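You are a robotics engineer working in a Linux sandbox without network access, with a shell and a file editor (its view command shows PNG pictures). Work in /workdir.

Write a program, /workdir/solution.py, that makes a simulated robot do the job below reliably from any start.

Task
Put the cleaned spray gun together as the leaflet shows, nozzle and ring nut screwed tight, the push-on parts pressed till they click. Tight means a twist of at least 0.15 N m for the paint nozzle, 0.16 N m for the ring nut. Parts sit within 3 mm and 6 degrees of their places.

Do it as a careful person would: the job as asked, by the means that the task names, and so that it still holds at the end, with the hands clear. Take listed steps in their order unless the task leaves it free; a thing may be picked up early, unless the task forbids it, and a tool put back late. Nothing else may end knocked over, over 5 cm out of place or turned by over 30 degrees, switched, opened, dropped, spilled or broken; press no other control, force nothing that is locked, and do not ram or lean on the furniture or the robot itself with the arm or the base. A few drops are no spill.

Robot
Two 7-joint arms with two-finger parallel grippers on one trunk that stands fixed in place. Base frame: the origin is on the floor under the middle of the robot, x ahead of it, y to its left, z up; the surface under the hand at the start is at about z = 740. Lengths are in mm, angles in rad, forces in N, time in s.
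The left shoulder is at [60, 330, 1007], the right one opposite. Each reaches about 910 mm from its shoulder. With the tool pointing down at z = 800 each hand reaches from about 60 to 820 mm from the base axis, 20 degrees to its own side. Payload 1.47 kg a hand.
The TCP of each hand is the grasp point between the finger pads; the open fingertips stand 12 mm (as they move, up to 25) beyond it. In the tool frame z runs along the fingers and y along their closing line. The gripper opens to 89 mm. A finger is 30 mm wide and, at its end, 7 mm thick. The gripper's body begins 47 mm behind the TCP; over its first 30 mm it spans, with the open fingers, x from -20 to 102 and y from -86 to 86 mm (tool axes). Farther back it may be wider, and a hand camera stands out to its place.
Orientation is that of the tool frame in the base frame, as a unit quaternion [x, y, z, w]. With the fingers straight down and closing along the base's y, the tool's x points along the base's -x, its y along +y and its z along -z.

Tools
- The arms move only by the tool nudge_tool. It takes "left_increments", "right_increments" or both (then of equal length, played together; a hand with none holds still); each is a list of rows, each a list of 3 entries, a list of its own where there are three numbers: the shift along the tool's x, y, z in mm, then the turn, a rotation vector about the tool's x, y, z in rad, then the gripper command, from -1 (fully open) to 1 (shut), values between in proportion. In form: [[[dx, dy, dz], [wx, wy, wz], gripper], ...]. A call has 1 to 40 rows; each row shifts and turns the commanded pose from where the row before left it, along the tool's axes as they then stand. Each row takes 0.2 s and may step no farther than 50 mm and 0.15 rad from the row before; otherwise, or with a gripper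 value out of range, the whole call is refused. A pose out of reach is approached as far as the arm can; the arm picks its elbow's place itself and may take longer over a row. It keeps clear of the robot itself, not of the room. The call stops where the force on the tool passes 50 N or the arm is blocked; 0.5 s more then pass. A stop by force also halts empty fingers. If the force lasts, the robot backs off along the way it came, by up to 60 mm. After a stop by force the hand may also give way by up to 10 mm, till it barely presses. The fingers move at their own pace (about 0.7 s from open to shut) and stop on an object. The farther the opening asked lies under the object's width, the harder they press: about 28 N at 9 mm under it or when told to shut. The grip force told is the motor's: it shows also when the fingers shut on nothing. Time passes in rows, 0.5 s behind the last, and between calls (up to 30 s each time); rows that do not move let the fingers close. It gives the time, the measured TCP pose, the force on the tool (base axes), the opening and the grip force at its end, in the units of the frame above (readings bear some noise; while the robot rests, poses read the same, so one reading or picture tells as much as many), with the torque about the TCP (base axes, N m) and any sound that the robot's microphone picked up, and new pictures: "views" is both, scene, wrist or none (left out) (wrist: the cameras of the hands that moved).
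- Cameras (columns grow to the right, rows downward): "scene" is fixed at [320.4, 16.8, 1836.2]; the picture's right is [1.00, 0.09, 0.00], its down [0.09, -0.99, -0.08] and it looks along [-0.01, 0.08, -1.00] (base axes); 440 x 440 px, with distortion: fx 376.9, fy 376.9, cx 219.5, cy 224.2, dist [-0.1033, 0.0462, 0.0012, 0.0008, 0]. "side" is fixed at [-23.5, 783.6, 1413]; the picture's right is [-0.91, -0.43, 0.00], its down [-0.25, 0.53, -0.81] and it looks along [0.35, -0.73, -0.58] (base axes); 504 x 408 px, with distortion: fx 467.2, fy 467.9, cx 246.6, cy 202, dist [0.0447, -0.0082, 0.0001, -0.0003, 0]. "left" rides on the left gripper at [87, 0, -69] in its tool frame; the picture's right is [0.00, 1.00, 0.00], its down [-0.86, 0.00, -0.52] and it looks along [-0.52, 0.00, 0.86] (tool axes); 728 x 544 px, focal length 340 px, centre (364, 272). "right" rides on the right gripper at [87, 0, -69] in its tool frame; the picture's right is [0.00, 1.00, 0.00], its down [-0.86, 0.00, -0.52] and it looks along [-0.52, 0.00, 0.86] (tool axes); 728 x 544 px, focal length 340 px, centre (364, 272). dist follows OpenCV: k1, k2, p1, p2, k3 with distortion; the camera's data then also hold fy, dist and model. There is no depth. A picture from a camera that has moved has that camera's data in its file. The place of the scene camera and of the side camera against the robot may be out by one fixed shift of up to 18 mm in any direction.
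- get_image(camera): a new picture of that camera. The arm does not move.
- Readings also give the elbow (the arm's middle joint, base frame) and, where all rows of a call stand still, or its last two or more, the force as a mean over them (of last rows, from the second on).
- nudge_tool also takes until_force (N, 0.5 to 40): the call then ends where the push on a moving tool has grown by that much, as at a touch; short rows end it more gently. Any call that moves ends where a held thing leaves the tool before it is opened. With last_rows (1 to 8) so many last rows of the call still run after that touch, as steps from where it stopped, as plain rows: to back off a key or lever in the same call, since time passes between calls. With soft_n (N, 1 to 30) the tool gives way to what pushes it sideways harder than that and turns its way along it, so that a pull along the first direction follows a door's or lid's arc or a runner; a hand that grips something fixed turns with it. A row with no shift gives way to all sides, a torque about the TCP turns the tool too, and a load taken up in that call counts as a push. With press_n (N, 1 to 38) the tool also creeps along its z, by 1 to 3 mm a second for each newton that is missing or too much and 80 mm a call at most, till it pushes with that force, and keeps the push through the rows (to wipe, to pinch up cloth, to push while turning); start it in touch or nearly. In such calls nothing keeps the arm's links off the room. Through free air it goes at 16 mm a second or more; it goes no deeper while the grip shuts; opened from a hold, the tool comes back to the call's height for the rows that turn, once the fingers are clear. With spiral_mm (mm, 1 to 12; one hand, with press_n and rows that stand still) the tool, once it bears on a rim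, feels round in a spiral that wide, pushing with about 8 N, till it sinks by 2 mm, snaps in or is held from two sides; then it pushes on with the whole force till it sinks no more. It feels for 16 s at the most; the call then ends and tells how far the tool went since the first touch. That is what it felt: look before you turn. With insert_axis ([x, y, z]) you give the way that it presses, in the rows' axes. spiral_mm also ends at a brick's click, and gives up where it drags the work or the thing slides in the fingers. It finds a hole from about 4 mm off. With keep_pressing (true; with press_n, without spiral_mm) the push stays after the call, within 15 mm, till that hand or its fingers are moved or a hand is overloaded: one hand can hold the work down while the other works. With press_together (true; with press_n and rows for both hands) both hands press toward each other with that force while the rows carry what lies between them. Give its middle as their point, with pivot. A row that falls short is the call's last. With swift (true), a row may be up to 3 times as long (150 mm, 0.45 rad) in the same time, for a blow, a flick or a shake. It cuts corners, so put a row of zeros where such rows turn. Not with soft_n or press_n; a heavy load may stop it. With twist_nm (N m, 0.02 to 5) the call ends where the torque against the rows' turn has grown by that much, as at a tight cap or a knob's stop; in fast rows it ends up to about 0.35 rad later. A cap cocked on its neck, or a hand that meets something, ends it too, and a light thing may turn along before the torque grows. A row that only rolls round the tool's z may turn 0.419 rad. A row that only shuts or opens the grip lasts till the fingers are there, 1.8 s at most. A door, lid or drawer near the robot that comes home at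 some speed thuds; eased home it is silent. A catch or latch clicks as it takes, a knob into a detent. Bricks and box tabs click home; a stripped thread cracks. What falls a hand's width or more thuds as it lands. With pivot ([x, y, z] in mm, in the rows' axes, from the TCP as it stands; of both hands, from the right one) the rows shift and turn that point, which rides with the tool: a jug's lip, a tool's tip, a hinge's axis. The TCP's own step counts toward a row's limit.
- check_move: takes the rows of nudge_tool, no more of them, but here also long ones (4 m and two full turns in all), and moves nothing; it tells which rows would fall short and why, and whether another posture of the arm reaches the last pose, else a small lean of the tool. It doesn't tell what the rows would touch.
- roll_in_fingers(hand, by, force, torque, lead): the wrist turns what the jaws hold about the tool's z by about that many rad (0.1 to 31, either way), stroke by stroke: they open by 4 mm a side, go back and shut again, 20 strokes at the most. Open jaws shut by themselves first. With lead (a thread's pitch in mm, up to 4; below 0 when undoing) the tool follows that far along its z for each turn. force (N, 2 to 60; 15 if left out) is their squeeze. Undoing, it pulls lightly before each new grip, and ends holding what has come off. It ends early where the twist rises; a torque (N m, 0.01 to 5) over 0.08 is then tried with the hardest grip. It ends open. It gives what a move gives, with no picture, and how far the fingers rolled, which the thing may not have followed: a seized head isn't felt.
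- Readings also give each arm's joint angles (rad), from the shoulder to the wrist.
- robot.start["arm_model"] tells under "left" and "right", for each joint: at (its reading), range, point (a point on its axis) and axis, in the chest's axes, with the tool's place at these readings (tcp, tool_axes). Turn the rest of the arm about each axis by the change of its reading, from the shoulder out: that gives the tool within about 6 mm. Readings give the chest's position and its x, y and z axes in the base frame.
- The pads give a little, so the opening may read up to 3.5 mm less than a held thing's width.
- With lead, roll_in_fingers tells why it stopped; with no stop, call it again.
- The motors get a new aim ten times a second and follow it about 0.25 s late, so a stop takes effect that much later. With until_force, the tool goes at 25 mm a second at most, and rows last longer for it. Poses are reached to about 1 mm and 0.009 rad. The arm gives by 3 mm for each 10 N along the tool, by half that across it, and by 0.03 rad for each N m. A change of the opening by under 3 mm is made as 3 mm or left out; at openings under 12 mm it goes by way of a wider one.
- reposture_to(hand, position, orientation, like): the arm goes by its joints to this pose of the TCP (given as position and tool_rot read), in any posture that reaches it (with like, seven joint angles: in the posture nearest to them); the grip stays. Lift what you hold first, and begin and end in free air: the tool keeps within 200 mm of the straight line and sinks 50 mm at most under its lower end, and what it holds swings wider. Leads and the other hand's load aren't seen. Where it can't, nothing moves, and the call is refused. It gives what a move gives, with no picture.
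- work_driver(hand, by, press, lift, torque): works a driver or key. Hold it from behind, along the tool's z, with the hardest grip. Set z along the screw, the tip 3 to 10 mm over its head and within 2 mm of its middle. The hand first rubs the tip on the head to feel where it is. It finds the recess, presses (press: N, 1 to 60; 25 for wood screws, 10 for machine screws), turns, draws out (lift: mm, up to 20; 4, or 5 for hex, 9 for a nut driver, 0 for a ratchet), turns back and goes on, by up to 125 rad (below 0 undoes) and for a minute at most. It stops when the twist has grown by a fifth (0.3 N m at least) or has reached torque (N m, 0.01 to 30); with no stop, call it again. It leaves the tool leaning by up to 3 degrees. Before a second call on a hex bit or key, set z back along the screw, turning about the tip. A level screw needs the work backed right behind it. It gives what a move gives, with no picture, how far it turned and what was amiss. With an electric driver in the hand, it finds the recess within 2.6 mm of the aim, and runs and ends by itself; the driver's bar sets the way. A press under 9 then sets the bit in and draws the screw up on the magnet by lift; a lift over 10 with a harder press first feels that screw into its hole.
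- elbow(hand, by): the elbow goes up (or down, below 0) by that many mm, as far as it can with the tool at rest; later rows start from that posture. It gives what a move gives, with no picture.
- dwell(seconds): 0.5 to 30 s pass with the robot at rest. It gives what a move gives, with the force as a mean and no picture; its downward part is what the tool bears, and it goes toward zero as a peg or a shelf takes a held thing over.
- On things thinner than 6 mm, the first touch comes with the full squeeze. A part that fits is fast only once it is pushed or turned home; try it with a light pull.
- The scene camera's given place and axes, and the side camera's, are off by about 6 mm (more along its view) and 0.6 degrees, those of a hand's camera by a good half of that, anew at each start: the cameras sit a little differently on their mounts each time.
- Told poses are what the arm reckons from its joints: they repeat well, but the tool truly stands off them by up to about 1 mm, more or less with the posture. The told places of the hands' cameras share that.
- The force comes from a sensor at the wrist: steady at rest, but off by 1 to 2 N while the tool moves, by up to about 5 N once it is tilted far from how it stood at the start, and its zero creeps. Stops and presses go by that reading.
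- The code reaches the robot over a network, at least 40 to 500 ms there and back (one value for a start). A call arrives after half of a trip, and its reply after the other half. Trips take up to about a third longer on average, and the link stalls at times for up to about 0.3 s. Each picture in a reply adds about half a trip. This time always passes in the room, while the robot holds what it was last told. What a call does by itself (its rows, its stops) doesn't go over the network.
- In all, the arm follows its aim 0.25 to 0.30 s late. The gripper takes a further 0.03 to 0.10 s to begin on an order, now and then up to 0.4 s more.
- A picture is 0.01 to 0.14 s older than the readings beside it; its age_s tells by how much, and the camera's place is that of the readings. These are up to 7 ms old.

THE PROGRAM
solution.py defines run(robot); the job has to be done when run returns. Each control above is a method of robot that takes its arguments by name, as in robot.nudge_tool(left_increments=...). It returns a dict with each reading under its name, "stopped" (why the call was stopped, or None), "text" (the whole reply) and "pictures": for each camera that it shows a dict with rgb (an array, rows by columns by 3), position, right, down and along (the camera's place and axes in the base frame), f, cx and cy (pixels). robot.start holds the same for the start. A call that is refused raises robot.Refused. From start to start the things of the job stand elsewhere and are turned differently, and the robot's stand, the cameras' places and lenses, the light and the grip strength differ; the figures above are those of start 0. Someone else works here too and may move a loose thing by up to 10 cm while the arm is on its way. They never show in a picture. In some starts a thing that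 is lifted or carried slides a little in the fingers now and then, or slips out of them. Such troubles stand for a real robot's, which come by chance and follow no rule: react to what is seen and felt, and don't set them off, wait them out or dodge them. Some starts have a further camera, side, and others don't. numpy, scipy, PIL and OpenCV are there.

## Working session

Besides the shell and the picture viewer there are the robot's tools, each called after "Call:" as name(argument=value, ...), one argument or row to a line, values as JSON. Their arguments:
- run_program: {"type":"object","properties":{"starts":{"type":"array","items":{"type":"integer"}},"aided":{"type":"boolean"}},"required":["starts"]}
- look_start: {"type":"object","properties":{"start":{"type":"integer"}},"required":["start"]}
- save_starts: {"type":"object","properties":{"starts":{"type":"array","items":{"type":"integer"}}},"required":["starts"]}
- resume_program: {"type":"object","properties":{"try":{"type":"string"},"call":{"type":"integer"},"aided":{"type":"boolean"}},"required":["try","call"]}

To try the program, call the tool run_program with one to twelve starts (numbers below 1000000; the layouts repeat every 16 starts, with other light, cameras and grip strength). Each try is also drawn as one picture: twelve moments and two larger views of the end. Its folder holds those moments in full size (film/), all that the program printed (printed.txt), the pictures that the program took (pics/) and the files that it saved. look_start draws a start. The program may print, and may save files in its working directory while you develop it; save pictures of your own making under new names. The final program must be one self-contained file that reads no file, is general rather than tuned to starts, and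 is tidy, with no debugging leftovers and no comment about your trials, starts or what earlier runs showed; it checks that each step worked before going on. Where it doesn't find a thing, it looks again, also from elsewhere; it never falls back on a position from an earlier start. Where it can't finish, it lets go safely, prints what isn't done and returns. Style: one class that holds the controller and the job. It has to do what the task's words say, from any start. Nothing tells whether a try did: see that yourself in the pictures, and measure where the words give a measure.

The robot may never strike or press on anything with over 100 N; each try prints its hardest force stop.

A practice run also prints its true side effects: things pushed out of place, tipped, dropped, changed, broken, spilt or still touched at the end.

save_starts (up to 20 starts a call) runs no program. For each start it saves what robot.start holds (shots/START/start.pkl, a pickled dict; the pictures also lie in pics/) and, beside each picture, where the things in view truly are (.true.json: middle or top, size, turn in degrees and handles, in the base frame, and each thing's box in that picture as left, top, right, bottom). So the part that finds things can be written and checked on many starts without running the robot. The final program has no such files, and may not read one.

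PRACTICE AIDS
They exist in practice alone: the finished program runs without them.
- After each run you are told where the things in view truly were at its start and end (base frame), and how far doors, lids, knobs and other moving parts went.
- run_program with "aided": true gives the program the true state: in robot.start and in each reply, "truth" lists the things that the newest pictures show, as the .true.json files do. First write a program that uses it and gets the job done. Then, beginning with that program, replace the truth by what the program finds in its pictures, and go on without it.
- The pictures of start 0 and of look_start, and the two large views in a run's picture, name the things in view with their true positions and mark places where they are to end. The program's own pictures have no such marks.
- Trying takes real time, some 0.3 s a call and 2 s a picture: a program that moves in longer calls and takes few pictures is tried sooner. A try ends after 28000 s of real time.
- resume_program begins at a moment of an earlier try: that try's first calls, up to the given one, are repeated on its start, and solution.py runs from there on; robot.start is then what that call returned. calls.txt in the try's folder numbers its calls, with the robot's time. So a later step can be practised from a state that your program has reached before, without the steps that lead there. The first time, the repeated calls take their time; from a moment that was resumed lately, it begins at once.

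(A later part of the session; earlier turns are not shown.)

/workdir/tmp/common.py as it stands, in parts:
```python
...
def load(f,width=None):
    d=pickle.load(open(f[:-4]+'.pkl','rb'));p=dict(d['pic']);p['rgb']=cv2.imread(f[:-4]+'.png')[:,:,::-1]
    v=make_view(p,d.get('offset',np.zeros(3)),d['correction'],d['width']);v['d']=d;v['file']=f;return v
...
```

```bash
cd /workdir && cat src/e_controller.py src/f_bench.py src/h_planning.py
```

```text
class Hold(NamedTuple):
    """A part in the fingers; poses are in the tool frame."""
    name: str
    pose: np.ndarray
    seen: np.ndarray    # as a picture alone gives it, less surely along the line of sight
    score: float        # how well that picture agreed


class Setback(Exception):
    """A step didn't work out."""


class Assembler:
    """Drives both arms and puts the spray gun together."""

    def __init__(self, robot):
        self.robot = robot
        self.reading = dict(robot.start)
        self.arm_model = robot.start["arm_model"]
        self.bias = {hand: np.zeros(3) for hand in HANDS}
        self.aim = {hand: self.tool(hand) for hand in HANDS}
        self.opening = {hand: OPEN for hand in HANDS}
        self.correction = {hand: np.eye(4) for hand in HANDS}
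        self.offset = {hand: np.zeros(3) for hand in HANDS}
        self.parked = set()
        self.hand = "left"      # the hand at work
        self.hold = None
        self.clicked = False
        self.gun = None
        self.leaflet = []
        self.loose = {}         # poses of the parts on the bench
        self.strayed = {}       # where the missing ones were last known
        self.trusted = set()    # the ones that were missed, but found in their old place
        self.fitted = {}        # poses of the parts on the gun
        self.done = []

    # ------------------------------------------------------------ readings

    def call(self, name, **arguments):
        reply = getattr(self.robot, name)(**arguments)
        self.reading.update(reply)
        self.clicked |= any(sound in str(reply.get("heard")) for sound in ("snap", "click"))
        return reply

    def tool(self, hand):
        turn = Rotation.from_quat(self.reading[hand + "_tool_rot"]).as_rotvec()
        return frame(self.reading[hand + "_position"] + self.bias[hand], turn)

    def width(self, hand):
        return self.reading[hand + "_grip_width"]

    def force(self, hand):
        return np.array(self.reading[hand + "_contact_force"])

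    def look(self, hand):
        """A view from the hand's camera, whose pose also gives the best reading of the tool's."""
        picture = self.call("get_image", camera=hand)["pictures"][hand]
        view = make_view(picture, self.offset[hand], self.correction[hand], self.width(hand))
        self.aim[hand] = view["tool"]
        self.bias[hand] = view["tool"][:3, 3] - self.reading[hand + "_position"]
        return view

    # ------------------------------------------------------------ motion

    def bearing(self, hand, tool):
        """The direction from the shoulder to the wrist."""
        x, y, _ = apply(tool, (0, 0, -247)) - self.arm_model[hand]["point"][0]
        return np.arctan2(y, x)

    def grip_command(self, hand):
        return float(np.clip(1 - 2 * self.opening[hand] / OPEN, -1, 1))

    def path(self, hand, waypoints, step, turn_step):
        """Poses through the waypoints, turning the way round that keeps the wrist off its stop."""
        wrist = np.sign(self.arm_model[hand]["axis"][6][2]) * self.reading[hand + "_joint angles"][6]
        poses = [self.aim[hand]]
        for goal in waypoints:
            start = poses[-1]
            (lean0, azimuth0), (lean1, azimuth1) = lean_and_azimuth(start), lean_and_azimuth(goal)
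            swept = wrap(self.bearing(hand, goal) - self.bearing(hand, start))
            turn = wrap(azimuth1 - azimuth0)
            if abs(turn) > 0.3:
                turn = wrap(wrist + turn - swept) - wrist + swept
            wrist += turn - swept
            shift = goal[:3, 3] - start[:3, 3]
            count = int(np.ceil(max(norm(shift) / step, (abs(turn) + norm(lean1 - lean0)) / turn_step, 0.5)))
            poses += [frame(start[:3, 3] + t * shift, lean0 + t * (lean1 - lean0))
                      @ pointing_down((0, 0, 0), azimuth0 + t * turn) for t in np.arange(1, count + 1) / count]
            if count > 2 and goal is not waypoints[-1]:
                poses.append(goal)
        return poses

    def rows(self, hand, poses):
        changes = [inv(a) @ b for a, b in zip(poses, poses[1:])]
        return [[change[:3, 3].tolist(), turn_of(change).tolist(), self.grip_command(hand)] for change in changes]

    def reachable(self, hand, waypoints):
        rows = self.rows(hand, self.path(hand, waypoints, 150.0, 0.5))
        try:
            return "every row is in reach" in self.robot.check_move(**{hand + "_increments": rows})["text"]
        except self.robot.Refused:
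            return False

    def move(self, hand, waypoints, step=45.0, **options):
        """Go through the waypoints; tells whether the hand got to the last."""
        self.parked.discard(hand)
        rows = self.rows(hand, self.path(hand, waypoints, step, 0.14))
        for first in range(0, len(rows), 40):
            reply = self.call("nudge_tool", **{hand + "_increments": rows[first:first + 40]}, **options)
            if reply["stopped"]:
                break
        goal, tool = waypoints[-1], self.tool(hand)
        miss = inv(goal) @ tool
        arrived = not reply["stopped"] and norm(miss[:3, 3]) < 6 and norm(turn_of(miss)) < 0.04
        self.aim[hand] = goal if arrived else tool
        return arrived

    def shift(self, hand, by):
        """One step of the commanded pose, which the hand needn't follow; tells whether it ran to its end."""
        poses = self.aim[hand], shifted(self.aim[hand], by)
        stopped = self.call("nudge_tool", **{hand + "_increments": self.rows(hand, poses)})["stopped"]
        self.aim[hand] = self.tool(hand) if stopped else poses[1]
        return not stopped

    def grip(self, hand, width):
        self.opening[hand] = width
        self.call("nudge_tool", **{hand + "_increments": self.rows(hand, [np.eye(4)] * 2)})
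        return self.width(hand)

    def reposture(self, hand, position, lean=0.0):
        """Go by the joints to a pose high over the table, with the elbow up and the wrist mid-range."""
        goal = pointing_down(position, 0.0, lean)
        sense = np.sign(self.arm_model[hand]["axis"][0][2])
        like = [sense * self.bearing(hand, goal), -0.7, 0.0, 2.4, 0.0, 1.2, 0.0]
        self.call("reposture_to", hand=hand, position=list(map(float, position)), like=like,
                  orientation=Rotation.from_matrix(goal[:3, :3]).as_quat().tolist())
        self.aim[hand] = self.tool(hand)
        self.parked.discard(hand)

    def park(self, hand):
        if hand not in self.parked:
            self.move(hand, [raised(self.aim[hand], 1070)])
            self.reposture(hand, (380, 420 if hand == "left" else -400, 1090))
            self.parked.add(hand)

    # ------------------------------------------------------------ the gun

    def find_gun(self, view):
        """The best placing of the gun in a view from above, and its agreement with the picture."""
        found = []
        for spot in teal_spots(view):
            for yaw in radians([0, -15, 15, -30, 30]):
                for offset in (-50, 0, 50):
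                    guess = frame(spot, (0, 0, yaw)) @ frame((0, offset, 0))
                    found.append(slide(GUN + GUN_REST, guess, view, 30))
        fits = []
        for pose, _ in sorted(found, key=lambda item: -item[1])[:4]:
            pose = slide(GUN + GUN_REST, pose, view, 8)[0]
            pose = fit(GUN + GUN_REST, pose, [view], (20, 20, 3, 0.01, 0.01, 0.3), reaches=(6, 6, 4, 3, 2))
            fits.append((pose, support(GUN + GUN_REST, pose, [view])[0]))
        return max(fits, key=lambda item: item[1], default=(None, 0.0))

    def calibrate(self, hand):
        """Look at the gun from round about, to learn where it stands and how the camera sits on its mount."""
        sightings = []
        ahead = self.bearing(hand, pointing_down(self.gun[:3, 3], 0))
        for azimuth, lean in ((0, 0), (60, 25), (120, 0), (120, 25), (-60, 25), (-120, 0), (-120, 25)):
            azimuth, lean = ahead + radians(azimuth), radians(lean)
            goal = pointing_down(self.gun[:3, 3] + 195 * UP, azimuth, lean) @ frame((40 * lean, 0, 0))
            self.move(hand, [goal])
            view = self.look(hand)
            pose = slide(GUN, self.gun, view, 24, cover=placed(GUN_REST, self.gun))[0]
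            pose = fit(GUN, pose, [view], (10, 10, 10, 0.03, 0.03, 0.03), placed(GUN_REST, pose),
                       (6, 4, 3, 2, 1.5, 1.5))
            if support(GUN, pose, [view], placed(GUN_REST, pose))[0] > 0.35:
                sightings.append((view["told"], inv(view["pose"]) @ pose))
        if len(sightings) < 4:
            raise Setback("the gun isn't seen clearly")
        self.correction[hand], gun = hand_eye(sightings, self.gun)
        return gun

    # ------------------------------------------------------------ planning

    def floor(self):
        return placed(TABLE + MATS + HOLDERS + GUN_REST[:1], self.gun)

    def obstacles(self, without=None):
        shape = placed(hull(GUN[:4]) + GUN_REST[1:] + NEIGHBOURS, self.gun) + self.leaflet
        for name, pose in {**self.loose, **self.fitted}.items():
            if name != without:
                shape += placed(hull(PARTS[name].shape), pose)
        return shape

    def awkwardness(self, hand, tool):
        """A cost for a leaning tool, a wrist near its stop and a reach across to the other side."""
        lean = lean_of(tool)
        twist = np.degrees(abs(wrap(lean_and_azimuth(tool)[1] - self.bearing(hand, tool))))
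        across = tool[1, 3] * (-1 if hand == "left" else 1)
        return lean / 12 + (lean / 35) ** 2 + twist / 300 + (max(twist - 110, 0) / 25) ** 2 + max(across + 50, 0) / 150

    def seatings(self, hand, name, held):
        """Yield (cost, tool pose) for letting go of a held part on the gun, cheapest first."""
        part = PARTS[name]
        seat = self.gun @ part.seat @ frame((0, 0, part.short))
        poses = [seat, seat @ frame(turn=(0, 0, np.pi))] if name == "air cap" else spun(seat)
        tools = [pose @ inv(held) for pose in poses]
        solids = packed(self.obstacles(name) + self.floor())

        def cost(tool):
            way = [shifted(tool, back * seat[:3, 2]) for back in (5, part.lead + 15)] + [backed(tool, RETREAT)]
            return crowding(clearance(solids, way, part.width + 8)), tool

        return cheapest([(self.awkwardness(hand, tool), tool) for tool in tools if lean_of(tool) < 100], cost)

    def free_spot(self, name):
        """A level place on the bench with room all round."""
        spots = apply(self.gun, [(x, y, 0) for x in range(-160, 121, 20) for y in range(-180, 401, 20)])
        circle = np.array([(np.cos(a), np.sin(a), 0) for a in np.arange(0, 6.2, 0.52)]) * (length_of(name) / 2 + 25)
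        around = (spots[:, None] + circle + 40 * UP).reshape(-1, 3)
        heights = 40 - distances(packed(self.floor()), around, 45).reshape(len(spots), -1)
        room = distances(packed(self.obstacles(name) + placed(HOLDERS, self.gun)), spots + 20 * UP, 90)
        best = (room - 50 * np.ptp(heights, axis=1) - 0.03 * norm(spots - self.gun[:3, 3], axis=1)).argmax()
        return spots[best] + heights[best].max() * UP

    def layings(self, hand, name, held, spot):
        """Yield (cost, tool pose) for setting a held part down at a spot, as near to its seat's bearing as may be."""
        part = PARTS[name]
        radius, length = norm(rims(name)[:, :2], axis=1).max(), length_of(name)
        poses = [frame(spot + radius * UP, (0, 0, yaw)) @ frame(turn=(np.pi / 2, 0, 0)) @ frame(-length / 2 * UP)
                 for yaw in radians(np.arange(0, 360, 45))] if name not in RUBBER else []
        poses += [frame(spot)] if length < 3 * radius else []
        options = []
        for pose in poses:
            turn = angle_between(pose[:3, 2], (self.gun @ part.seat)[:3, 2])
            tools = [turned_pose @ inv(held) for turned_pose in spun(pose)]
            options += [(self.awkwardness(hand, tool) + 2 * turn, tool) for tool in tools if tool[2, 2] < -0.45]
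        solids, floor = packed(self.obstacles(name)), packed(self.floor())

        def cost(tool):
            if clearance(floor, [shifted(tool, UP)], part.width + 6) < 0:
                return np.inf, None
            return crowding(clearance(solids, [tool, backed(tool, RETREAT)], part.width + 10)), tool

        return cheapest(options, cost)

    def grasps(self, name, direct):
        """Yield (cost, (hand, grasp, hold, goal)) for a loose part, best first; goal: on the gun if direct."""
        part, pose = PARTS[name], self.loose[name]
        shape = self.obstacles(name)
        solids, floor, everything = packed(shape), packed(self.floor()), packed(shape + self.floor())
        middle, spot = middle_of(name, pose)[None], None if direct else self.free_spot(name)

        @lru_cache(None)
        def onward(hand, slant, index):
            held = holds(name, slant)[0][index]
            goals = self.seatings(hand, name, held) if direct else self.layings(hand, name, held, spot)
            return next(goals, (np.inf, None))

        def cost(option):
            hand, slant, turned_pose = option
            index = firmest_hold(name, turned_pose, slant, everything, direct)
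            if index is None:
                return np.inf, None
            held, firmness = holds(name, slant)[0][index], holds(name, slant)[1][index]
            tool = turned_pose @ inv(held)
            hover = backed(tool, HOVER)
            way = [backed(tool, by) for by in (0, 20, 40)] + [shifted(hover, up * UP) for up in (0, 40, 80, 140)]
            way += [shifted(tool, up * UP) for up in (25, 60, 100)]
            extra = crowding(clearance(solids, way, part.width + 10))
            if extra == np.inf or clearance(floor, [backed(tool, 4)], part.width + 10) < 1:
                return np.inf, None
            extra += 8 * (1 - firmness) + 3 * hidden(shape, middle, (hover @ MOUNT)[:3, 3])[0]
            return extra + onward(hand, slant, index)[0], (hand, tool, held, onward(hand, slant, index)[1])

        options = []
        for way_up in [pose, reversed_pose(name, pose)] if name in REVERSIBLE else [pose]:
            for slant in range(-90, 91, 15) if direct else range(-180, 180, 15):
                for turned_pose in spun(way_up):
                    tool = turned_pose @ inv(holds(name, slant)[0][0])
                    if lean_of(tool) < 50:
                        options += [(self.awkwardness(hand, tool), (hand, slant, turned_pose)) for hand in HANDS]
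        return cheapest(options, cost)

    def plan_pick(self, name):
        """The hand, its pose and its hold for taking a part, and whether that hold can put it on the gun."""
        for direct, limit in ((True, 16), (False, 30), (True, 40)):
            for cost, (hand, tool, held, goal) in islice(self.grasps(name, direct), 25):
                if cost > limit:
                    break
                self.take_over(hand)
                hover = backed(tool, HOVER)
                if self.reachable(hand, [raised(hover, HIGH), hover, tool, raised(tool, HIGH), raised(goal, HIGH), goal]):
                    return hand, tool, held, direct
        raise Setback("there is no way to take it")

    def route(self, hand, goal):
        """Waypoints to a goal, by the lowest height at which the hand and its load clear everything."""
        start, hold = self.aim[hand], self.hold
        solids = packed(self.obstacles() + self.floor())
        load = apply(hold.pose, surface(PARTS[hold.name].shape, 6)) if hold else np.zeros((1, 3))

        def room(tool):
            return clearance(solids, [tool], self.width(hand), distances(solids, apply(tool, load), 15).min())

        needed = min(room(start), room(goal)) - 1
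        for height in TABLE_HEIGHT + np.arange(135, 340, 25):
            waypoints = [raised(start, height), raised(goal, height), goal]
            if all(room(tool) >= needed for tool in self.path(hand, waypoints, 25, 0.2)):
                break
        return waypoints

    def take_over(self, hand):
        """Give the work to a hand, and get the other out of its way."""
        self.park(HANDS[hand == "left"])
        self.hand = hand

    def go(self, hand, waypoints):
        """Move through free air, slowly with a rubber ring."""
        if not self.move(hand, waypoints, 15 if self.hold and self.hold.name in RUBBER else 40):
            raise Setback("the hand didn't get there")

    def travel(self, hand, goal):
        self.take_over(hand)
        self.go(hand, self.route(hand, goal))
```

```bash
cd /workdir && cat src/i_handling.py src/j_job.py src/z_run.py devbase.py build.py
```

```text
    # ------------------------------------------------------------ taking and holding

    def pick(self, name):
        """Take a loose part; tells whether the hold is one that can put it on the gun."""
        part = PARTS[name]
        hand, tool, held, direct = self.plan_pick(name)
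        pose = planned = self.loose[name] = tool @ held
        views = [self.overlook(hand, middle_of(name, pose))]
        self.watch(views[0], name)
        self.grip(hand, part.width + 10)
        for back in (HOVER, 25):
            self.go(hand, self.route(hand, backed(tool, back)) if back == HOVER else [backed(tool, back)])
            views.append(self.look(hand))
            self.watch(views[-1], name)
            self.loose[name] = self.locate(name, pose, views)[0]
            tool, pose = onto(pose, self.loose[name]) @ tool, self.loose[name]
            if norm(pose[:3, 3] - planned[:3, 3]) > 5 or angle_between(pose[:3, 2], planned[:3, 2]) > 0.15:
                raise Setback("it doesn't lie as planned")
        if not self.move(hand, [tool], 4, until_force=3):
            self.strayed[name] = self.loose.pop(name)
            raise Setback("the fingers met something")
        self.close_on(hand, name)
        self.go(hand, [shifted(self.aim[hand], 40 * UP)])
        self.held_in(self.look(hand))
        return direct

    def close_on(self, hand, name):
        """Grip a part and see how it sits, while the floor still vouches for its height."""
        part = PARTS[name]
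        expected = inv(self.tool(hand)) @ self.loose[name]
        for width in RUBBER[name][:1] if name in RUBBER else (part.width - 3, 0):
            self.grip(hand, width)
        view = self.look(hand)
        middle, axis = apply(expected, np.mean(part.zone) * UP) * (1, 0, 1), expected[:3, 2]
        expected = frame(middle, swing(axis, axis * (1, 0, 1))) @ frame(turn=turn_of(expected))
        expected = expected @ frame(-np.mean(part.zone) * UP)
        cover = self.cover(name)
        pose = fit(part.shape, view["tool"] @ expected, [view], (1, 0.5, 0.05, 0.005, 0.005, 0.02), cover,
                   axes=view["tool"][:3, :3])
        pose = inv(view["tool"]) @ pose
        self.hold = Hold(name, pose, *self.in_fingers(name, pose, view, cover))
        del self.loose[name]
        self.held_in(view)

    def in_fingers(self, name, guess, view, cover=()):
        """A held part's pose in the tool frame as one view gives it, and the view's support for that."""
        shape, axes = PARTS[name].shape, view["tool"][:3, :3]
        spin = 0.1 if name == "air cap" else 0.02
        pose = slide(shape, view["tool"] @ guess, view, 10, axes[:, 0], cover)[0]
        pose = fit(shape, pose, [view], (3, 0.5, 3, 0.01, 0.15, spin), cover, (5, 4, 3, 2, 1.5, 1.5), axes,
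                   view["tool"] @ guess)
        return inv(view["tool"]) @ pose, support(shape, pose, [view], cover)[0]

    def held_in(self, view):
        """Where the held part is; follows it if it has slid in the fingers, and gives it up if it has left them."""
        hold, width = self.hold, self.width(self.hand)
        name, part, cover = hold.name, PARTS[hold.name], self.cover(hold.name)
        seen, score = self.in_fingers(name, hold.seen, view, cover)
        if score < 0.75 * hold.score:
            grip = apply(hold.seen, np.mean(part.zone) * UP)
            guesses = [frame(grip + (x, 0, z), (0, turn, 0)) @ frame(-grip) @ hold.seen
                       for x in (-8, 0, 8) for z in (-8, 0, 8, 16) for turn in radians(np.arange(-75, 76, 15))]
            slid = [slide(part.shape, view["tool"] @ guess, view, 14, view["tool"][:3, 0], cover) for guess in guesses]
            fits = [self.in_fingers(name, inv(view["tool"]) @ pose, view, cover)
                    for pose, _ in sorted(slid, key=lambda item: -item[1])[:4]]
            seen, score = max(fits + [(seen, score + 0.03)], key=lambda item: item[1])
        if width < part.width - 4 and name not in RUBBER or score < 0.55 * hold.score and name in RUBBER:
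            self.strayed[name], self.hold = view["tool"] @ hold.pose, None
            raise Setback("it isn't in the fingers")
        ends = np.outer((0, length_of(name)), UP)
        moved = apply(seen, ends) - apply(hold.seen, ends)
        sight = apply(seen, ends) - MOUNT[:3, 3]
        across = norm(np.cross(moved, sight), axis=1) / norm(sight, axis=1)
        if across.max() > 0.6 or norm(moved, axis=1).max() > 2.5 or angle_between(seen[:3, 2], hold.seen[:3, 2]) > 0.06:
            self.hold = Hold(name, seen @ inv(hold.seen) @ hold.pose, seen, hold.score)
        return view["tool"] @ self.hold.pose

    def let_go(self, hand):
        """Open the fingers and draw back; gives the pose in which the part was left."""
        name, pose = self.hold.name, self.tool(hand) @ self.hold.pose
        self.grip(hand, max(PARTS[name].width, self.width(hand)) + 9)
        self.hold, self.strayed[name] = None, pose
        self.move(hand, [backed(self.aim[hand], RETREAT)], 15)
        return pose

    def lay_down(self, hand):
        """Set the held part down on a free spot."""
        name = self.hold.name
        spot = self.free_spot(name)
        ways = (tool for _, tool in islice(self.layings(hand, name, self.hold.pose, spot), 12)
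                if self.reachable(hand, self.route(hand, tool)))
        tool = next(ways, frame(spot + 30 * UP) @ frame(turn=turn_of(self.aim[hand])))
        self.travel(hand, shifted(tool, 25 * UP))
        pose = self.held_in(self.look(hand))
        gap = min(apply(pose, rims(name))[:, 2].min() - spot[2], 60)
        self.move(hand, [shifted(self.aim[hand], -(gap + (-1 if name in RUBBER else 15)) * UP)], 1.5, until_force=3)
        self.let_go(hand)

    # ------------------------------------------------------------ putting on

    def seat_in(self, view, name, load):
        """The seat of a part as a view shows the gun; the stem's is wherever the spring has come to stand."""
        shape, cover = list(GUN), placed(GUN_REST, self.gun) + load
        for other, pose in self.fitted.items():
            if other == "suction tube":
                shape += placed(PARTS[other].shape, PARTS[other].seat)
            else:
                cover += placed(PARTS[other].shape, pose)
        gun = fit(shape, self.gun, [view], (1, 1, 0.2, 0.002, 0.002, 0.002), cover, (4, 3, 2, 1.5))
        seat = gun @ PARTS[name].seat
        if name == "valve stem":
            top = apply(self.fitted["valve spring"], length_of("valve spring") * UP)
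            seat = shifted(seat, (top - self.gun[:3, 3]) * (1, 1, 0))
        return seat

    def bring(self, hand):
        """Carry the held part to its seat's axis and line it up there; gives the seat."""
        name, part = self.hold.name, PARTS[self.hold.name]
        axis = (self.gun @ part.seat)[:3, 2]
        for _, tool in islice(self.seatings(hand, name, self.hold.pose), 12):
            goal = shifted(tool, (part.lead + 16 - part.short) * axis)
            if self.reachable(hand, self.route(hand, goal) + [tool]):
                break
        else:
            self.lay_down(hand)
            raise Setback("it can't be put on as it is held")
        planned = self.hold.pose
        self.travel(hand, goal)
        for _ in range(5):
            view = self.look(hand)
            pose = self.held_in(view)
            if angle_between(planned[:3, 2], self.hold.pose[:3, 2]) > 0.2:
                raise Setback("it has turned in the fingers")
            seat = self.seat_in(view, name, placed(part.shape, pose))
            goal = seat @ frame((0, 0, part.lead + 4))
            correction = onto(pose, goal)
            if name == "air cap":
                yaw = wrap(turn_of(inv(goal) @ correction @ pose)[2], np.pi)
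                correction = goal @ frame(turn=-yaw * UP) @ inv(goal) @ correction
            self.go(hand, [correction @ self.aim[hand]])
            if norm(goal[:3, 3] - pose[:3, 3]) < 1.0:
                break
        return seat

    def height(self, hand, seat):
        """How far the held part is over its seat."""
        return (inv(seat) @ self.tool(hand) @ self.hold.pose)[2, 3]

    def insert(self, hand, seat):
        """Lead the held part in till it bears, feeling for the way where it lands on a rim."""
        name, part, axis = self.hold.name, PARTS[self.hold.name], seat[:3, 2]
        depth = self.height(hand, seat) - (part.short if name in RUBBER else part.short - 2)
        self.move(hand, [shifted(self.aim[hand], -depth * axis)], 1.0, until_force=2.5)
        self.held_in(self.look(hand))
        if self.height(hand, seat) > part.guided and name not in RUBBER:
            self.call("nudge_tool", **{hand + "_increments": self.rows(hand, [np.eye(4)] * 3)}, press_n=10,
                      spiral_mm=3, insert_axis=(-axis @ self.aim[hand][:3, :3]).tolist())
            self.held_in(self.look(hand))
        if self.height(hand, seat) > part.guided:
            self.move(hand, [shifted(self.aim[hand], (part.lead + 16 - self.height(hand, seat)) * axis)], 5)
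            raise Setback("it doesn't go on")

    def push(self, hand, way, force):
        """Push along a direction, step by step, till a click or the force is reached, and ease off."""
        start, at, unloaded = self.aim[hand], self.tool(hand)[:3, 3], self.force(hand)
        gone = 0.0
        for _ in range(25):
            if self.clicked or (unloaded - self.force(hand)) @ way > force or gone > 9 or not self.shift(hand, 1.3 * way):
                break
            gone = (self.tool(hand)[:3, 3] - at) @ way
        self.move(hand, [shifted(start, (gone - 0.5) * way)], 5)

    def put_on(self, hand):
        """Put the held part on the gun and see that it sits there."""
        name, part = self.hold.name, PARTS[self.hold.name]
        self.clicked = False
        seat = self.bring(hand)
        self.insert(hand, seat)
        if name in PUSH_ON and abs(seat[2, 2]) < 0.5:
            self.push(hand, -seat[:3, 2], 26)
        left = self.let_go(hand)
        self.check_seat(name, self.look(hand), part.guided if name in PUSH_ON or name in PITCH else 2.5, left)

    def check_seat(self, name, view, leeway, left=None):
        """See that a part is on its seat, or no more than the leeway over it; gives how far over it is."""
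        part, cover = PARTS[name], self.cover(name)
        leeway = part.guided if name == "cup gasket" and left is not None else leeway
        seat = self.seat_in(view, name, placed(part.shape, self.gun @ part.seat))
        play = 1.5 if name in ("air filter", "valve spring", "valve stem") else 0.4
        fits = []
        for height in np.arange(0, part.guided + 6, 3.0):
            guess = seat @ frame((0, 0, height))
            pose = fit(part.shape, guess, [view], (play, play, 3, 0.04, 0.04, 0.1), cover, axes=seat[:3, :3])
            fits.append((pose, support(part.shape, pose, [view], cover)[0] - 0.003 * height))
        pose, score = max(fits, key=lambda item: item[1])
        miss = inv(seat) @ pose
        height, tilt = middle_of(name, miss)[2] - length_of(name) / 2, np.degrees(angle_between(miss[:3, 2], UP))
        print('  seat', name, 'score %.2f height %.1f tilt %.1f' % (score, height, tilt), miss[:2, 3], 'yaw', np.degrees(turn_of(miss)[2]).round(1))
        self.fitted.pop(name, None)
        if score < 0.25 or not -2.5 < height < leeway or tilt > (8 if play > 1 else 5):
            self.strayed[name] = pose
            raise Setback("it doesn't sit in its place")
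        self.strayed.pop(name, None)
        self.fitted[name] = pose
        return height

    # ------------------------------------------------------------ making fast

    def over_seat(self, hand, name, height, width):
        """A tool pose whose fingers end at a height on the part's axis; beside a level axis they hang down."""
        seat = self.gun @ PARTS[name].seat
        point, axis = apply(seat, height * UP), seat[:3, 2]
        if axis[2] < 0.5:
            return pointing_down(point + 15 * axis + (fingertip(width) - 7) * UP, np.arctan2(axis[1], axis[0]))
        solids = packed(self.obstacles(name))
        tools = [pointing_down(point + fingertip(width) * UP, azimuth) for azimuth in radians(np.arange(0, 360, 15))]
        return min(tools, key=lambda tool: self.awkwardness(hand, tool)
                   + min(crowding(clearance(solids, [shifted(tool, 3 * UP)], width)), 99))

    def press(self, hand, name, width, force):
        """Press a part home with the fingers."""
        axis = (self.gun @ PARTS[name].seat)[:3, 2]
        tool = self.over_seat(hand, name, length_of(name) + PARTS[name].guided + 3, width)
        self.grip(hand, width)
        self.travel(hand, tool)
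        self.look(hand)
        self.move(hand, [tool, shifted(tool, -(PARTS[name].guided + 5) * axis)], 1.0, until_force=2.5)
        self.push(hand, -axis, force)
        self.move(hand, [shifted(self.aim[hand], 6 * axis)], 5)
        self.move(hand, [backed(self.aim[hand], RETREAT)], 15)
        self.grip(hand, max(width, PARTS[name].width + 9))

    def screw(self, hand, name):
        """Turn a threaded part down till it is tight."""
        part, pitch = PARTS[name], PITCH[name]
        height = (inv(self.gun @ part.seat) @ self.fitted[name])[2, 3]
        tool = self.over_seat(hand, name, height + max(part.ledge[0], 1.5), part.width + 14)
        tool = shifted(tool, (fingertip(part.width) - fingertip(part.width + 14)) * UP)
        self.grip(hand, part.width + 14)
        self.travel(hand, backed(tool, RETREAT))
        seat = self.seat_in(self.look(hand), name, [])
        self.go(hand, [shifted(tool, seat[:3, 3] - (self.gun @ part.seat)[:3, 3])])
        tight = False
        for _ in range(3):
            reply = self.call("roll_in_fingers", hand=hand, by=14, force=15, torque=TIGHT, lead=pitch)
            tight = "rose to the torque" in str(reply["stopped"])
            if reply["stopped"]:
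                break
        self.look(hand)
        self.opening[hand] = part.width + 14
        self.move(hand, [backed(self.aim[hand], RETREAT)], 15)
        if not tight:
            raise Setback("it doesn't get tight")

    def make_fast(self, hand, name):
        """Click, screw or smooth a part home, as its kind asks."""
        if name in PUSH_ON:
            if not self.clicked:
                self.press(hand, name, 0, 32)
            if not self.clicked:
                raise Setback("it doesn't click")
        elif name in PITCH:
            self.screw(hand, name)
        elif name == "cup gasket":
            self.press(hand, name, RUBBER[name][1], 5)
        else:
            return
        self.check_seat(name, self.look(hand), 2.0)

    # ------------------------------------------------------------ the job

    def set_up(self):
        """Find the gun, learn how both cameras sit, and look the bench over."""
        self.take_over("left")
        self.grip("left", OPEN)
        for position in ((420, 100), (420, -50), (420, 300), (520, 100)):
            self.reposture("left", (*position, 1060), LOOKING)
            view = self.look("left")
            self.gun, score = self.find_gun(view)
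            if score > 0.3:
                break
        else:
            raise Setback("the gun isn't in sight")
        for hand in HANDS:
            self.take_over(hand)
            self.go(hand, [pointing_down(self.gun[:3, 3] + 320 * UP, 0)])
            gun = self.calibrate(hand)
            if hand == "left":
                self.gun = gun
                self.find_leaflet(dict(view, pose=view["told"] @ self.correction[hand]))
            else:
                self.offset[hand] = self.gun[:3, 3] - gun[:3, 3]
        self.strayed = {name: None for name in PARTS}
        self.search()

    def regroup(self, name):
        """After a setback: see whether the hand still has the part, and lift it clear."""
        hand = self.hand
        try:
            view = self.look(hand)
            if self.hold:
                self.held_in(view)
        except Setback:
            self.grip(hand, max(self.width(hand), PARTS[name].width) + 9)
        if not self.hold and self.aim[hand][2, 3] < HIGH:
            self.move(hand, [backed(self.aim[hand], 30)], 15)

    def mount(self, name):
        """Get one part onto the gun and fast, trying anew after each setback."""
        self.trusted.clear()
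        setback = None
        for _ in range(ATTEMPTS):
            try:
                if name not in self.fitted and not self.hold:
                    self.search(name)
                if name not in self.fitted and not self.hold and not self.pick(name):
                    self.lay_down(self.hand)
                    continue
                if name not in self.fitted:
                    self.put_on(self.hand)
                self.make_fast(self.hand, name)
                return
            except Setback as error:
                setback = error
                print('SETBACK', name, error)
                self.regroup(name)
        raise Setback(f"{name}: {setback}")

    def stand_clear(self):
        """Set down what is still held and take both hands away."""
        if self.hold:
            try:
                self.lay_down(self.hand)
            except Setback:
                self.regroup(self.hold.name if self.hold else next(iter(PARTS)))
        for hand in (self.hand, HANDS[self.hand == "left"]):
            self.park(hand)

    def assemble(self):
        try:
            self.set_up()
            for name in PARTS:
                self.mount(name)
                self.done.append(name)
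            print("The spray gun is put together.")
        except (Setback, self.robot.Refused) as error:
            print(f"Stopped ({error}). Not done: {', '.join(name for name in PARTS if name not in self.done)}.")
        self.stand_clear()


def run(robot):
    Assembler(robot).assemble()
import os,pickle,sys,time,traceback
np.set_printoptions(suppress=True,precision=2,linewidth=200)
class Dev(Assembler):
    n=0; calls=0; verbose=True
    def __init__(s,robot):
        s.out=sys.stdout; sys.stdout=open('log.txt','w',buffering=1); os.makedirs('my',exist_ok=True); s.t0=time.time()
        robot.start.setdefault('arm_model',None)
        super().__init__(robot)
    def look(s,hand,tag=''):
        v=super().look(hand); p=s.reading['pictures'][hand]; s.truth=s.reading.get('truth'); s.n+=1
        q=dict(p); q['rgb']=None
        tag=tag or '_'+sys._getframe(1).f_code.co_name+'_'+getattr(s,'now','')
        name=f'my/{s.n:03d}{tag}'
        cv2.imwrite(name+'.png',np.asarray(p['rgb'])[:,:,::-1])
        pickle.dump(dict(pic=q,truth=s.truth,hand=hand,width=s.width(hand),offset=s.offset[hand],correction=s.correction[hand],gun=s.gun,tool=s.tool(hand),loose=dict(s.loose),fitted=dict(s.fitted),held=s.held,leaflet=s.leaflet),open(name+'.pkl','wb'))
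        if s.verbose: print('look',hand,name)
        v['n']=s.n
        return v
    def call(s,name,**k):
        r=super().call(name,**k); s.calls+=1
        if name not in('get_image',):
            import re
            extra=[l for l in r['text'].split('\n') if not re.match(r'(time|left|right|chest|stops so far)[ _:]',l) and l.strip()]
            if extra: print('   >>',name,' | '.join(extra)[:400])
        return r
    def reachable(s,h,w):
        s.calls+=1; ok=super().reachable(h,w)
        if not ok: print('unreachable',h,[(p[:3,3].round().tolist(),np.degrees(lean_and_azimuth(p)[1]).round()) for p in w[-3:]])
        return ok
    def checkpoint(s,name):
        s.call('dwell',seconds=0.5)
        pickle.dump({k:v for k,v in s.__dict__.items() if k not in('robot','out','reading')},open(f'my/ck_{name}.ck','wb'));print('CHECKPOINT',name,s.calls,s.reading['time'])
    def restore(s,f):
        s.__dict__.update(pickle.load(open(f,'rb')));s.t0=time.time()
    def true(s,name,show=True):
        t=[t for t in s.truth or [] if t['name']==name]
        if t and show: print('TRUTH',name,np.array(t[0]['centre'])-s.gun[:3,3],'foot/top',np.array(t[0]['foot_top_z'])-740,'tilt',t[0]['tilt'],'yaw',t[0]['yaw'])
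        return t[0] if t else None
    def move(s,h,w,*a,**k):
        ok=super().move(h,w,*a,**k)
        if s.verbose or not ok: print('move',h,ok,w[-1][:3,3],s.tool(h)[:3,3]-w[-1][:3,3],s.force(h),k or '',s.reading['stopped'] or '',s.reading[h+'_joint angles'] if not ok else '')
        return ok
    def grip(s,h,w):
        r=super().grip(h,w)
        if s.verbose: print('grip',h,round(w,1),r,s.reading[h+'_grasp_force'],s.force(h))
        return r
import glob,sys
src=''.join(open(f).read() for f in sorted(glob.glob('/workdir/src/[a-y]_*.py')))
if len(sys.argv)>1: src+='\n\n'+open('/workdir/devbase.py').read()+open(sys.argv[1]).read()
else: src+=open('/workdir/src/z_run.py').read()
open('/workdir/solution.py','w').write(src); compile(src,'s','exec'); print(src.count('\n'),'lines')
```

```bash
cd /workdir && cat tmp/dtruth.py tmp/dlib.py tmp/d1.py tmp/common.py tmp/ov.py tmp/crop.py tmp/d5.py lg; ls runs runs/007_start0 runs/007_start0/my shots/0 shots/0/pics 2>/dev/null
```

```text
def truth_pose(t):
    n=t['name'];h=t['size'][2];c=np.array(t['centre'],float);yaw=radians(t['yaw'])
    if t['tilt']>45:
        P=frame(c,(0,0,yaw))@frame(turn=(radians(t['tilt']),0,0))
    else: P=frame(c,(0,0,yaw))
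    if n in('tube strainer','cup gasket'): P=P@frame(turn=(np.pi,0,0))
    return P@frame((0,0,-h/2))
def leaflet_shape(pose):
    return placed([block((0,-210,0),(2,210,325),frame(turn=(0,0.62,0))),block((185,-210,0),(193,210,265))],pose)
def start_up(j,hands=('right','left')):
    j.park('right')
    j.reposture('left',(420,100,1060),0.54)
    v=j.look('left','_top'); j.gun,sc=j.find_gun(v)
    T={t['name']:t for t in j.robot.start['truth']};T.update({t['name']:t for t in j.truth})
    for h in hands:
        o='left' if h=='right' else 'right'
        j.park(o)
        j.move(h,[pointing_down(j.gun[:3,3]+(0,0,320),0)])
        g=j.calibrate(h);print(h,j.correction[h][:3,3],turn_of(j.correction[h])*1000,g[:3,3],turn_of(g)*1000,time.time()-j.t0)
        if h==hands[0]: j.gun=g
        else: j.offset[h]=j.gun[:3,3]-g[:3,3]
        j.move(h,[shifted(j.aim[h],120*UP)])
    T.update({t['name']:t for t in j.robot.get_image(camera='scene')['truth']})
    for n in PARTS:
        if n in T: j.loose[n]=truth_pose(T[n])
    t=T.get('leaflet',dict(centre=j.gun[:3,3]+(260,-30,0),yaw=-90))
    j.leaflet=leaflet_shape(frame((*t['centre'][:2],740),(0,0,radians(t['yaw']+90)))@frame((-96,0,0)))
    return T

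def height(j,h,seat): return (inv(seat)@j.tool(h)@j.held[1])[:3,3]
def advance(j,h,seat,to,step=3,**k):
    d=height(j,h,seat)[2]-to
    ok=j.move(h,[shifted(j.aim[h],-d*seat[:3,2])],step=step,**k);print('  at',height(j,h,seat),j.width(h));return ok
def let_go(j,h,seat,back=40):
    n=j.held[0];j.grip(h,PARTS[n].width+10);j.held=None;j.fitted[n]=seat
    j.move(h,[backed(j.aim[h],back)],step=15);j.look(h,'_after_'+j.now);j.true(n)
exec(open('/workdir/tmp/dtruth.py').read())
def still(j,h,n=3,**k):
    r=j.call('nudge_tool',**{h+'_increments':j.rows(h,[np.eye(4)]*(n+1))},**k)
    print('still',k,j.force(h),j.reading[h+'_ft_torque'],j.width(h),j.tool(h)[:3,3]-j.gun[:3,3],r['stopped'],j.reading['time']);return r
def back(j,h,by,n=2):
    j.call('nudge_tool',**{h+'_increments':j.rows(h,[frame((0,0,-by*i/n)) for i in range(n+1)])})
def tap(j,h,n,top,width=0,forces=(8,14,20,26,32,38),az=None,at=None):
    seat=j.gun@PARTS[n].seat
    az=lean_and_azimuth(j.aim[h])[1] if az is None else az
    j.move(h,[raised(j.aim[h],seat[2,3]+top+50)]);j.grip(h,width)
    tool=pointing_down(seat[:3,3]+(top+fingertip(width)+6)*UP,az)
    j.travel(h,tool);j.move(h,[backed(tool,-12)],until_force=3,step=3)
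    for f in forces:
        r=still(j,h,5,press_n=f);j.call('get_image',camera=h);j.truth=j.reading.get('truth');j.true(n)
        if 'snap' in r['text']: break
    back(j,h,40);j.look(h,'_pressed_'+n.split()[1]);j.true(n)
def roll(j,h,n,**k):
    r=j.call('roll_in_fingers',hand=h,**k);print('roll',k,r['stopped'],j.force(h),j.reading[h+'_ft_torque'],j.width(h),j.tool(h)[:3,3]-j.gun[:3,3],np.degrees(lean_and_azimuth(j.tool(h))[1]).round(),j.reading['time'])
    j.look(h,'_roll');j.true(n);return r
def curve(j,h,n,steps,by=0.06):
    w=j.width(h);j.grip(h,0)
    for i in range(steps):
        j.call('nudge_tool',**{h+'_increments':[[[0,0,0],[0,0,by],1.0]]+[[[0,0,0],[0,0,0],1.0]]*2},views='wrist')
        j.truth=j.reading['truth'];print('twist',i,j.reading[h+'_ft_torque'],j.force(h),np.degrees(lean_and_azimuth(j.tool(h))[1]).round(1),j.true(n,False)['yaw'])
    j.grip(h,w);j.look(h)
def run(robot):
    j=Dev(robot)
    try:
        j.park('right');print(j.reading['right_joint angles'],j.tool('right')[:3,3])
        j.reposture('left',(420,100,1060),0.54);print(j.reading['left_joint angles'],j.tool('left')[:3,3])
        v=j.look('left','_top'); j.gun,sc=j.find_gun(v); print(j.gun[:3,3],turn_of(j.gun),sc,time.time()-j.t0)
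        for h,ys in(('left',(90,250,410)),('right',(-90,-250))):
            j.move(h,[pointing_down(j.gun[:3,3]+(0,0,320),0)])
            j.calibrate(h);print(h,j.correction[h][:3,3],turn_of(j.correction[h])*1000,j.gun[:3,3],turn_of(j.gun)*1000,time.time()-j.t0)
            j.move(h,[shifted(j.aim[h],50*UP)])
            for x,yy in((60,ys),(-90,ys[::-1])):
                for y in yy:
                    p=apply(j.gun,(x,y,215));p[0]=max(p[0],360)
                    j.move(h,[pointing_down(p,0,0.54)]);j.look(h,'_survey')
            j.move(h,[shifted(j.aim[h],120*UP)])
            j.park(h);print(j.reading[h+'_joint angles'])
        print(time.time()-j.t0)
    except Exception: traceback.print_exc(file=sys.stdout)
import sys,pickle,time,glob,os
_src=''.join(open(f).read() for f in sorted(glob.glob('/workdir/src/[a-c]_*.py')))
exec(compile(_src,'src','exec'))
np.set_printoptions(suppress=True,precision=2,linewidth=170)
MOUNT0=frame((86.75,0,-69.45))@frame(turn=(0,-0.5435,0))@frame(turn=(0,0,np.pi/2))
def overlay(view,shape,cover=(),size=330,pad=1.25,rot=False,label='',colour=(0,255,0),gain=1.0,centre=None,span=None):
    pts,px,n,w=outline(view,shape,cover,2.0)
    allp=project(view,surface(shape,8))[0]
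    c=(allp.min(0)+allp.max(0))/2 if centre is None else centre;r=np.ptp(allp,axis=0).max()/2*pad if span is None else span
    s=size/(2*r)*(-1 if rot else 1)
    M=np.array([[s,0,size/2-s*c[0]],[0,s,size/2-s*c[1]]])
    im=cv2.warpAffine((255*(np.clip(view['rgb']/255,0,1))**(1/gain)).astype(np.uint8)[:,:,::-1],M,(size,size),flags=cv2.INTER_CUBIC)
    for p in px@M[:,:2].T+M[:,2]: cv2.circle(im,(int(round(p[0]*16)),int(round(p[1]*16))),12,colour,-1,cv2.LINE_AA,4)
    cv2.putText(im,label,(4,14),0,0.45,(0,255,255),1)
    return im
def tile(ims,cols,out):
    ims=list(ims)
    while len(ims)%cols: ims.append(np.zeros_like(ims[0]))
    cv2.imwrite(out,np.vstack([np.hstack(ims[i:i+cols]) for i in range(0,len(ims),cols)]))
def load(f,width=None):
    d=pickle.load(open(f[:-4]+'.pkl','rb'));p=dict(d['pic']);p['rgb']=cv2.imread(f[:-4]+'.png')[:,:,::-1]
    v=make_view(p,d.get('offset',np.zeros(3)),d['correction'],d['width']);v['d']=d;v['file']=f;return v
def full(n): return [k for k in PARTS if k.split()[1]==n][0]
# ov.py out cols size files...  : overlays of held part (green) and gun/fitted (cyan)
exec(open('/workdir/tmp/common.py').read())
out,cols,size=sys.argv[1],int(sys.argv[2]),int(sys.argv[3]);ims=[]
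plain='plain' in sys.argv
for f in [a for a in sys.argv[4:] if a!='plain']:
    v=load(f);d=v['d'];n=f[:-4].split('_')[-1]
    try: n=full(n)
    except Exception: n=None
    if d['held']: n=d['held'][0];pose=v['tool']@d['held'][1]
    elif n in d['loose']: pose=d['loose'][n]
    else: pose=d['fitted'].get(n,d['gun']@PARTS[n].seat)
    sh=placed(PARTS[n].shape,pose)
    im=overlay(v,sh,size=size,pad=1.9,label=f.split('/')[-1][:-4],gain=1.3,cover=[block((-9e3,)*3,(9e3,)*3)] if plain else ())
    ims.append(im)
tile(ims,cols,out)
import sys,cv2,numpy as np
# crop.py out cols scale file:x0,y0,x1,y1[:r] ...
out,cols,scale=sys.argv[1],int(sys.argv[2]),float(sys.argv[3])
ims=[]
for a in sys.argv[4:]:
    p=a.split(':'); p[0]=__import__('glob').glob(p[0])[0]; im=cv2.imread(p[0])
    if len(p)>2: im=im[::-1,::-1]
    x0,y0,x1,y1=map(int,p[1].split(','))
    im=cv2.resize(im[y0:y1,x0:x1],None,fx=scale,fy=scale,interpolation=cv2.INTER_CUBIC)
    cv2.putText(im,p[0].split('/')[-1][:-4],(5,18),0,0.55,(0,255,255),2)
    ims.append(im)
H=max(i.shape[0] for i in ims);W=max(i.shape[1] for i in ims)
ims=[cv2.copyMakeBorder(i,0,H-i.shape[0],0,W-i.shape[1],0) for i in ims]
while len(ims)%cols: ims.append(np.zeros_like(ims[0]))
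cv2.imwrite(out,np.vstack([np.hstack(ims[i:i+cols]) for i in range(0,len(ims),cols)]))
exec(open('/workdir/tmp/dlib.py').read())
def step(j,h,d):
    r=j.call('nudge_tool',**{h+'_increments':j.rows(h,[np.eye(4),frame((0,0,d))])});print('step',d,j.force(h),j.reading[h+'_ft_torque'],j.tool(h)[:3,3]-j.gun[:3,3])
def run(robot):
    j=Dev(robot)
    try:
        j.restore('/workdir/runs/016_start3/my/ck_cap.ck')
        n='air cap';p=PARTS[n];h='left';seat=j.gun@p.seat
        for off in ((0,0,0),(1,-1.5,0),(-2,3,0)):
            j.move(h,[shifted(j.aim[h],off)]);start=j.aim[h]
            advance(j,h,seat,-2,step=1,until_force=2.5);j.held_in(j.look(h));j.true(n)
            if height(j,h,seat)[2]>2:
                r=still(j,h,2,press_n=10,spiral_mm=3);print([ (k,v) for k,v in r.items() if not k.startswith(('left','right','chest','text','pictures','truth'))])
                print(height(j,h,seat))
                for i in range(8): step(j,h,-1)
                j.held_in(j.look(h));j.true(n)
            j.move(h,[backed(j.aim[h],36)],step=5);j.look(h);j.line_up(h,p.lead+5)
        advance(j,h,seat,-2,step=1,until_force=2.5);j.look(h)
        for i in range(6): step(j,h,1)
        for i in range(7): step(j,h,-1)
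    except Exception: traceback.print_exc(file=sys.stdout)
#!/bin/bash
sed -e 's/stopped in row \([0-9]*\).*changed by as much.*got/STOP\1/' -e 's/; the commanded pose[^[]*//' runs/$1*/log.txt | cut -c1-${2:-220}
runs:
002_start0
003_start0
004_start0
005_start3
006_start3
007_start0
008_start3
009_start3
010_start3
011_start3
012_start3
013_start3
014_start3
015_start3
016_start3
017_start3
018_start3
019_start3
020_start3

runs/007_start0:
calls.txt
film
film.png
log.txt
my
pics
printed.txt
solution.py

runs/007_start0/my:
001_top.pkl
001_top.png
002.pkl
002.png
003.pkl
003.png
004.pkl
004.png
005.pkl
005.png
006.pkl
006.png
007.pkl
007.png
008.pkl
008.png
009_survey.pkl
009_survey.png
010_survey.pkl
010_survey.png
011_survey.pkl
011_survey.png
012_survey.pkl
012_survey.png
013_survey.pkl
013_survey.png
014_survey.pkl
014_survey.png
015.pkl
015.png
016.pkl
016.png
017.pkl
017.png
018.pkl
018.png
019.pkl
019.png
020.pkl
020.png
021.pkl
021.png
022_survey.pkl
022_survey.png
023_survey.pkl
023_survey.png
024_survey.pkl
024_survey.png
025_survey.pkl
025_survey.png

shots/0:
pics
start.pkl

shots/0/pics:
000_left.json
000_left.png
000_left.true.json
000_right.json
000_right.png
000_right.true.json
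000_scene.json
000_scene.png
000_scene.true.json
000_side.json
000_side.png
000_side.true.json
```

View /workdir/start0/pics/000_side.png

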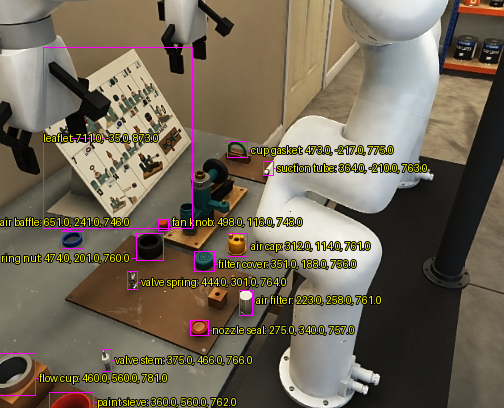

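```bash
cd /workdir && python3 - <<'E'
import cv2,numpy as np,glob
fs=['runs/007_start0/my/001_top.png']+sorted(glob.glob('runs/007_start0/my/*survey.png'))
ims=[cv2.resize(cv2.imread(f),None,fx=0.68,fy=0.68,interpolation=cv2.INTER_AREA) for f in fs]
ims.append(np.zeros_like(ims[0]))
cv2.imwrite('tmp/a.png',np.vstack([np.hstack(ims[i:i+3]) for i in range(0,12,3)]))
E
cat shots/0/pics/000_scene.true.json | head -c 1500; python3 - <<'E'
import pickle,numpy as np
L=pickle.load(open('/workdir/tmp/layouts.pkl','rb'));print(type(L),len(L));print(str(L[0])[:1500])
E
```

```text
{"time_s": 0.0, "things": [{"name": "valve spring", "centre": [444.0, 301.0, 764.0], "size": [13.0, 13.0, 36.0], "yaw": 54.0, "tilt": 0, "foot_top_z": [746.0, 782.0], "box": [268, 157, 274, 165]}, {"name": "valve stem", "centre": [375.0, 466.0, 766.0], "size": [13.0, 13.0, 51.0], "yaw": -78.0, "tilt": 0, "foot_top_z": [740.0, 791.0], "box": [249, 100, 254, 109]}, {"name": "nozzle seal", "centre": [275.0, 340.0, 757.0], "size": [32.0, 30.0, 4.0], "yaw": -90.0, "tilt": 0, "foot_top_z": [755.0, 759.0], "box": [208, 138, 219, 149]}, {"name": "air baffle", "centre": [651.0, 241.0, 746.0], "size": [41.0, 41.0, 12.0], "yaw": 82.0, "tilt": 0, "foot_top_z": [740.0, 752.0], "box": [330, 181, 345, 196]}, {"name": "air cap", "centre": [312.0, 114.0, 761.0], "size": [41.0, 40.0, 42.0], "yaw": 6.0, "tilt": 0, "foot_top_z": [740.0, 782.0], "box": [212, 215, 226, 229]}, {"name": "air filter", "centre": [223.0, 258.0, 761.0], "size": [24.0, 24.0, 42.0], "yaw": 179.0, "tilt": 0, "foot_top_z": [740.0, 782.0], "box": [188, 163, 197, 174]}, {"name": "paint nozzle", "centre": [212.0, 66.0, 754.0], "size": [30.0, 29.0, 42.0], "yaw": -100.0, "tilt": 90, "foot_top_z": [740.0, 769.0], "box": [175, 230, 191, 241]}, {"name": "ring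 nut", "centre": [474.0, 201.0, 760.0], "size": [54.0, 54.0, 29.0], "yaw": -40.0, "tilt": 0, "foot_top_z": [746.0, 775.0], "box": [268, 186, 288, 206]}, {"name": "filter cover", "centre": [351.0, 188.0, 756.0], "size": [38.0, 38.0, 21.0], "yaw": 57.0, "tilt": 0, "foot_top_z": [<class 'dict'> 16
(array([425.,  60.]), {'valve spring': {'name': 'valve spring', 'centre': [444.0, 301.0, 764.0], 'size': [13.0, 13.0, 36.0], 'yaw': 54.0, 'tilt': 0, 'foot_top_z': [746.0, 782.0], 'box': [288, 128, 305, 146]}, 'valve stem': {'name': 'valve stem', 'centre': [375.0, 466.0, 766.0], 'size': [13.0, 13.0, 51.0], 'yaw': -78.0, 'tilt': 0, 'foot_top_z': [740.0, 791.0], 'box': [449, 53, 467, 69]}, 'nozzle seal': {'name': 'nozzle seal', 'centre': [275.0, 340.0, 757.0], 'size': [32.0, 30.0, 4.0], 'yaw': -90.0, 'tilt': 0, 'foot_top_z': [755.0, 759.0]}, 'air baffle': {'name': 'air baffle', 'centre': [651.0, 241.0, 746.0], 'size': [41.0, 41.0, 12.0], 'yaw': 82.0, 'tilt': 0, 'foot_top_z': [740.0, 752.0], 'box': [258, 273, 288, 301]}, 'air cap': {'name': 'air cap', 'centre': [312.0, 114.0, 761.0], 'size': [41.0, 40.0, 42.0], 'yaw': 6.0, 'tilt': 0, 'foot_top_z': [740.0, 782.0], 'box': [66, 0, 113, 12]}, 'air filter': {'name': 'air filter', 'centre': [223.0, 258.0, 761.0], 'size': [24.0, 24.0, 42.0], 'yaw': 179.0, 'tilt': 0, 'foot_top_z': [740.0, 782.0]}, 'paint nozzle': {'name': 'paint nozzle', 'centre': [212.0, 66.0, 754.0], 'size': [30.0, 29.0, 42.0], 'yaw': -100.0, 'tilt': 90, 'foot_top_z': [740.0, 769.0]}, 'ring nut': {'name': 'ring nut', 'centre': [474.0, 201.0, 760.0], 'size': [54.0, 54.0, 29.0], 'yaw': -40.0, 'tilt': 0, 'foot_top_z': [746.0, 775.0], 'box': [183, 137, 241, 191]}, 'filter cover': {'name': 'filter cover', 'centre': [351.0, 188.0, 756.0], 'size': [38.0, 38.0, 21.0], 'yaw': 5
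```

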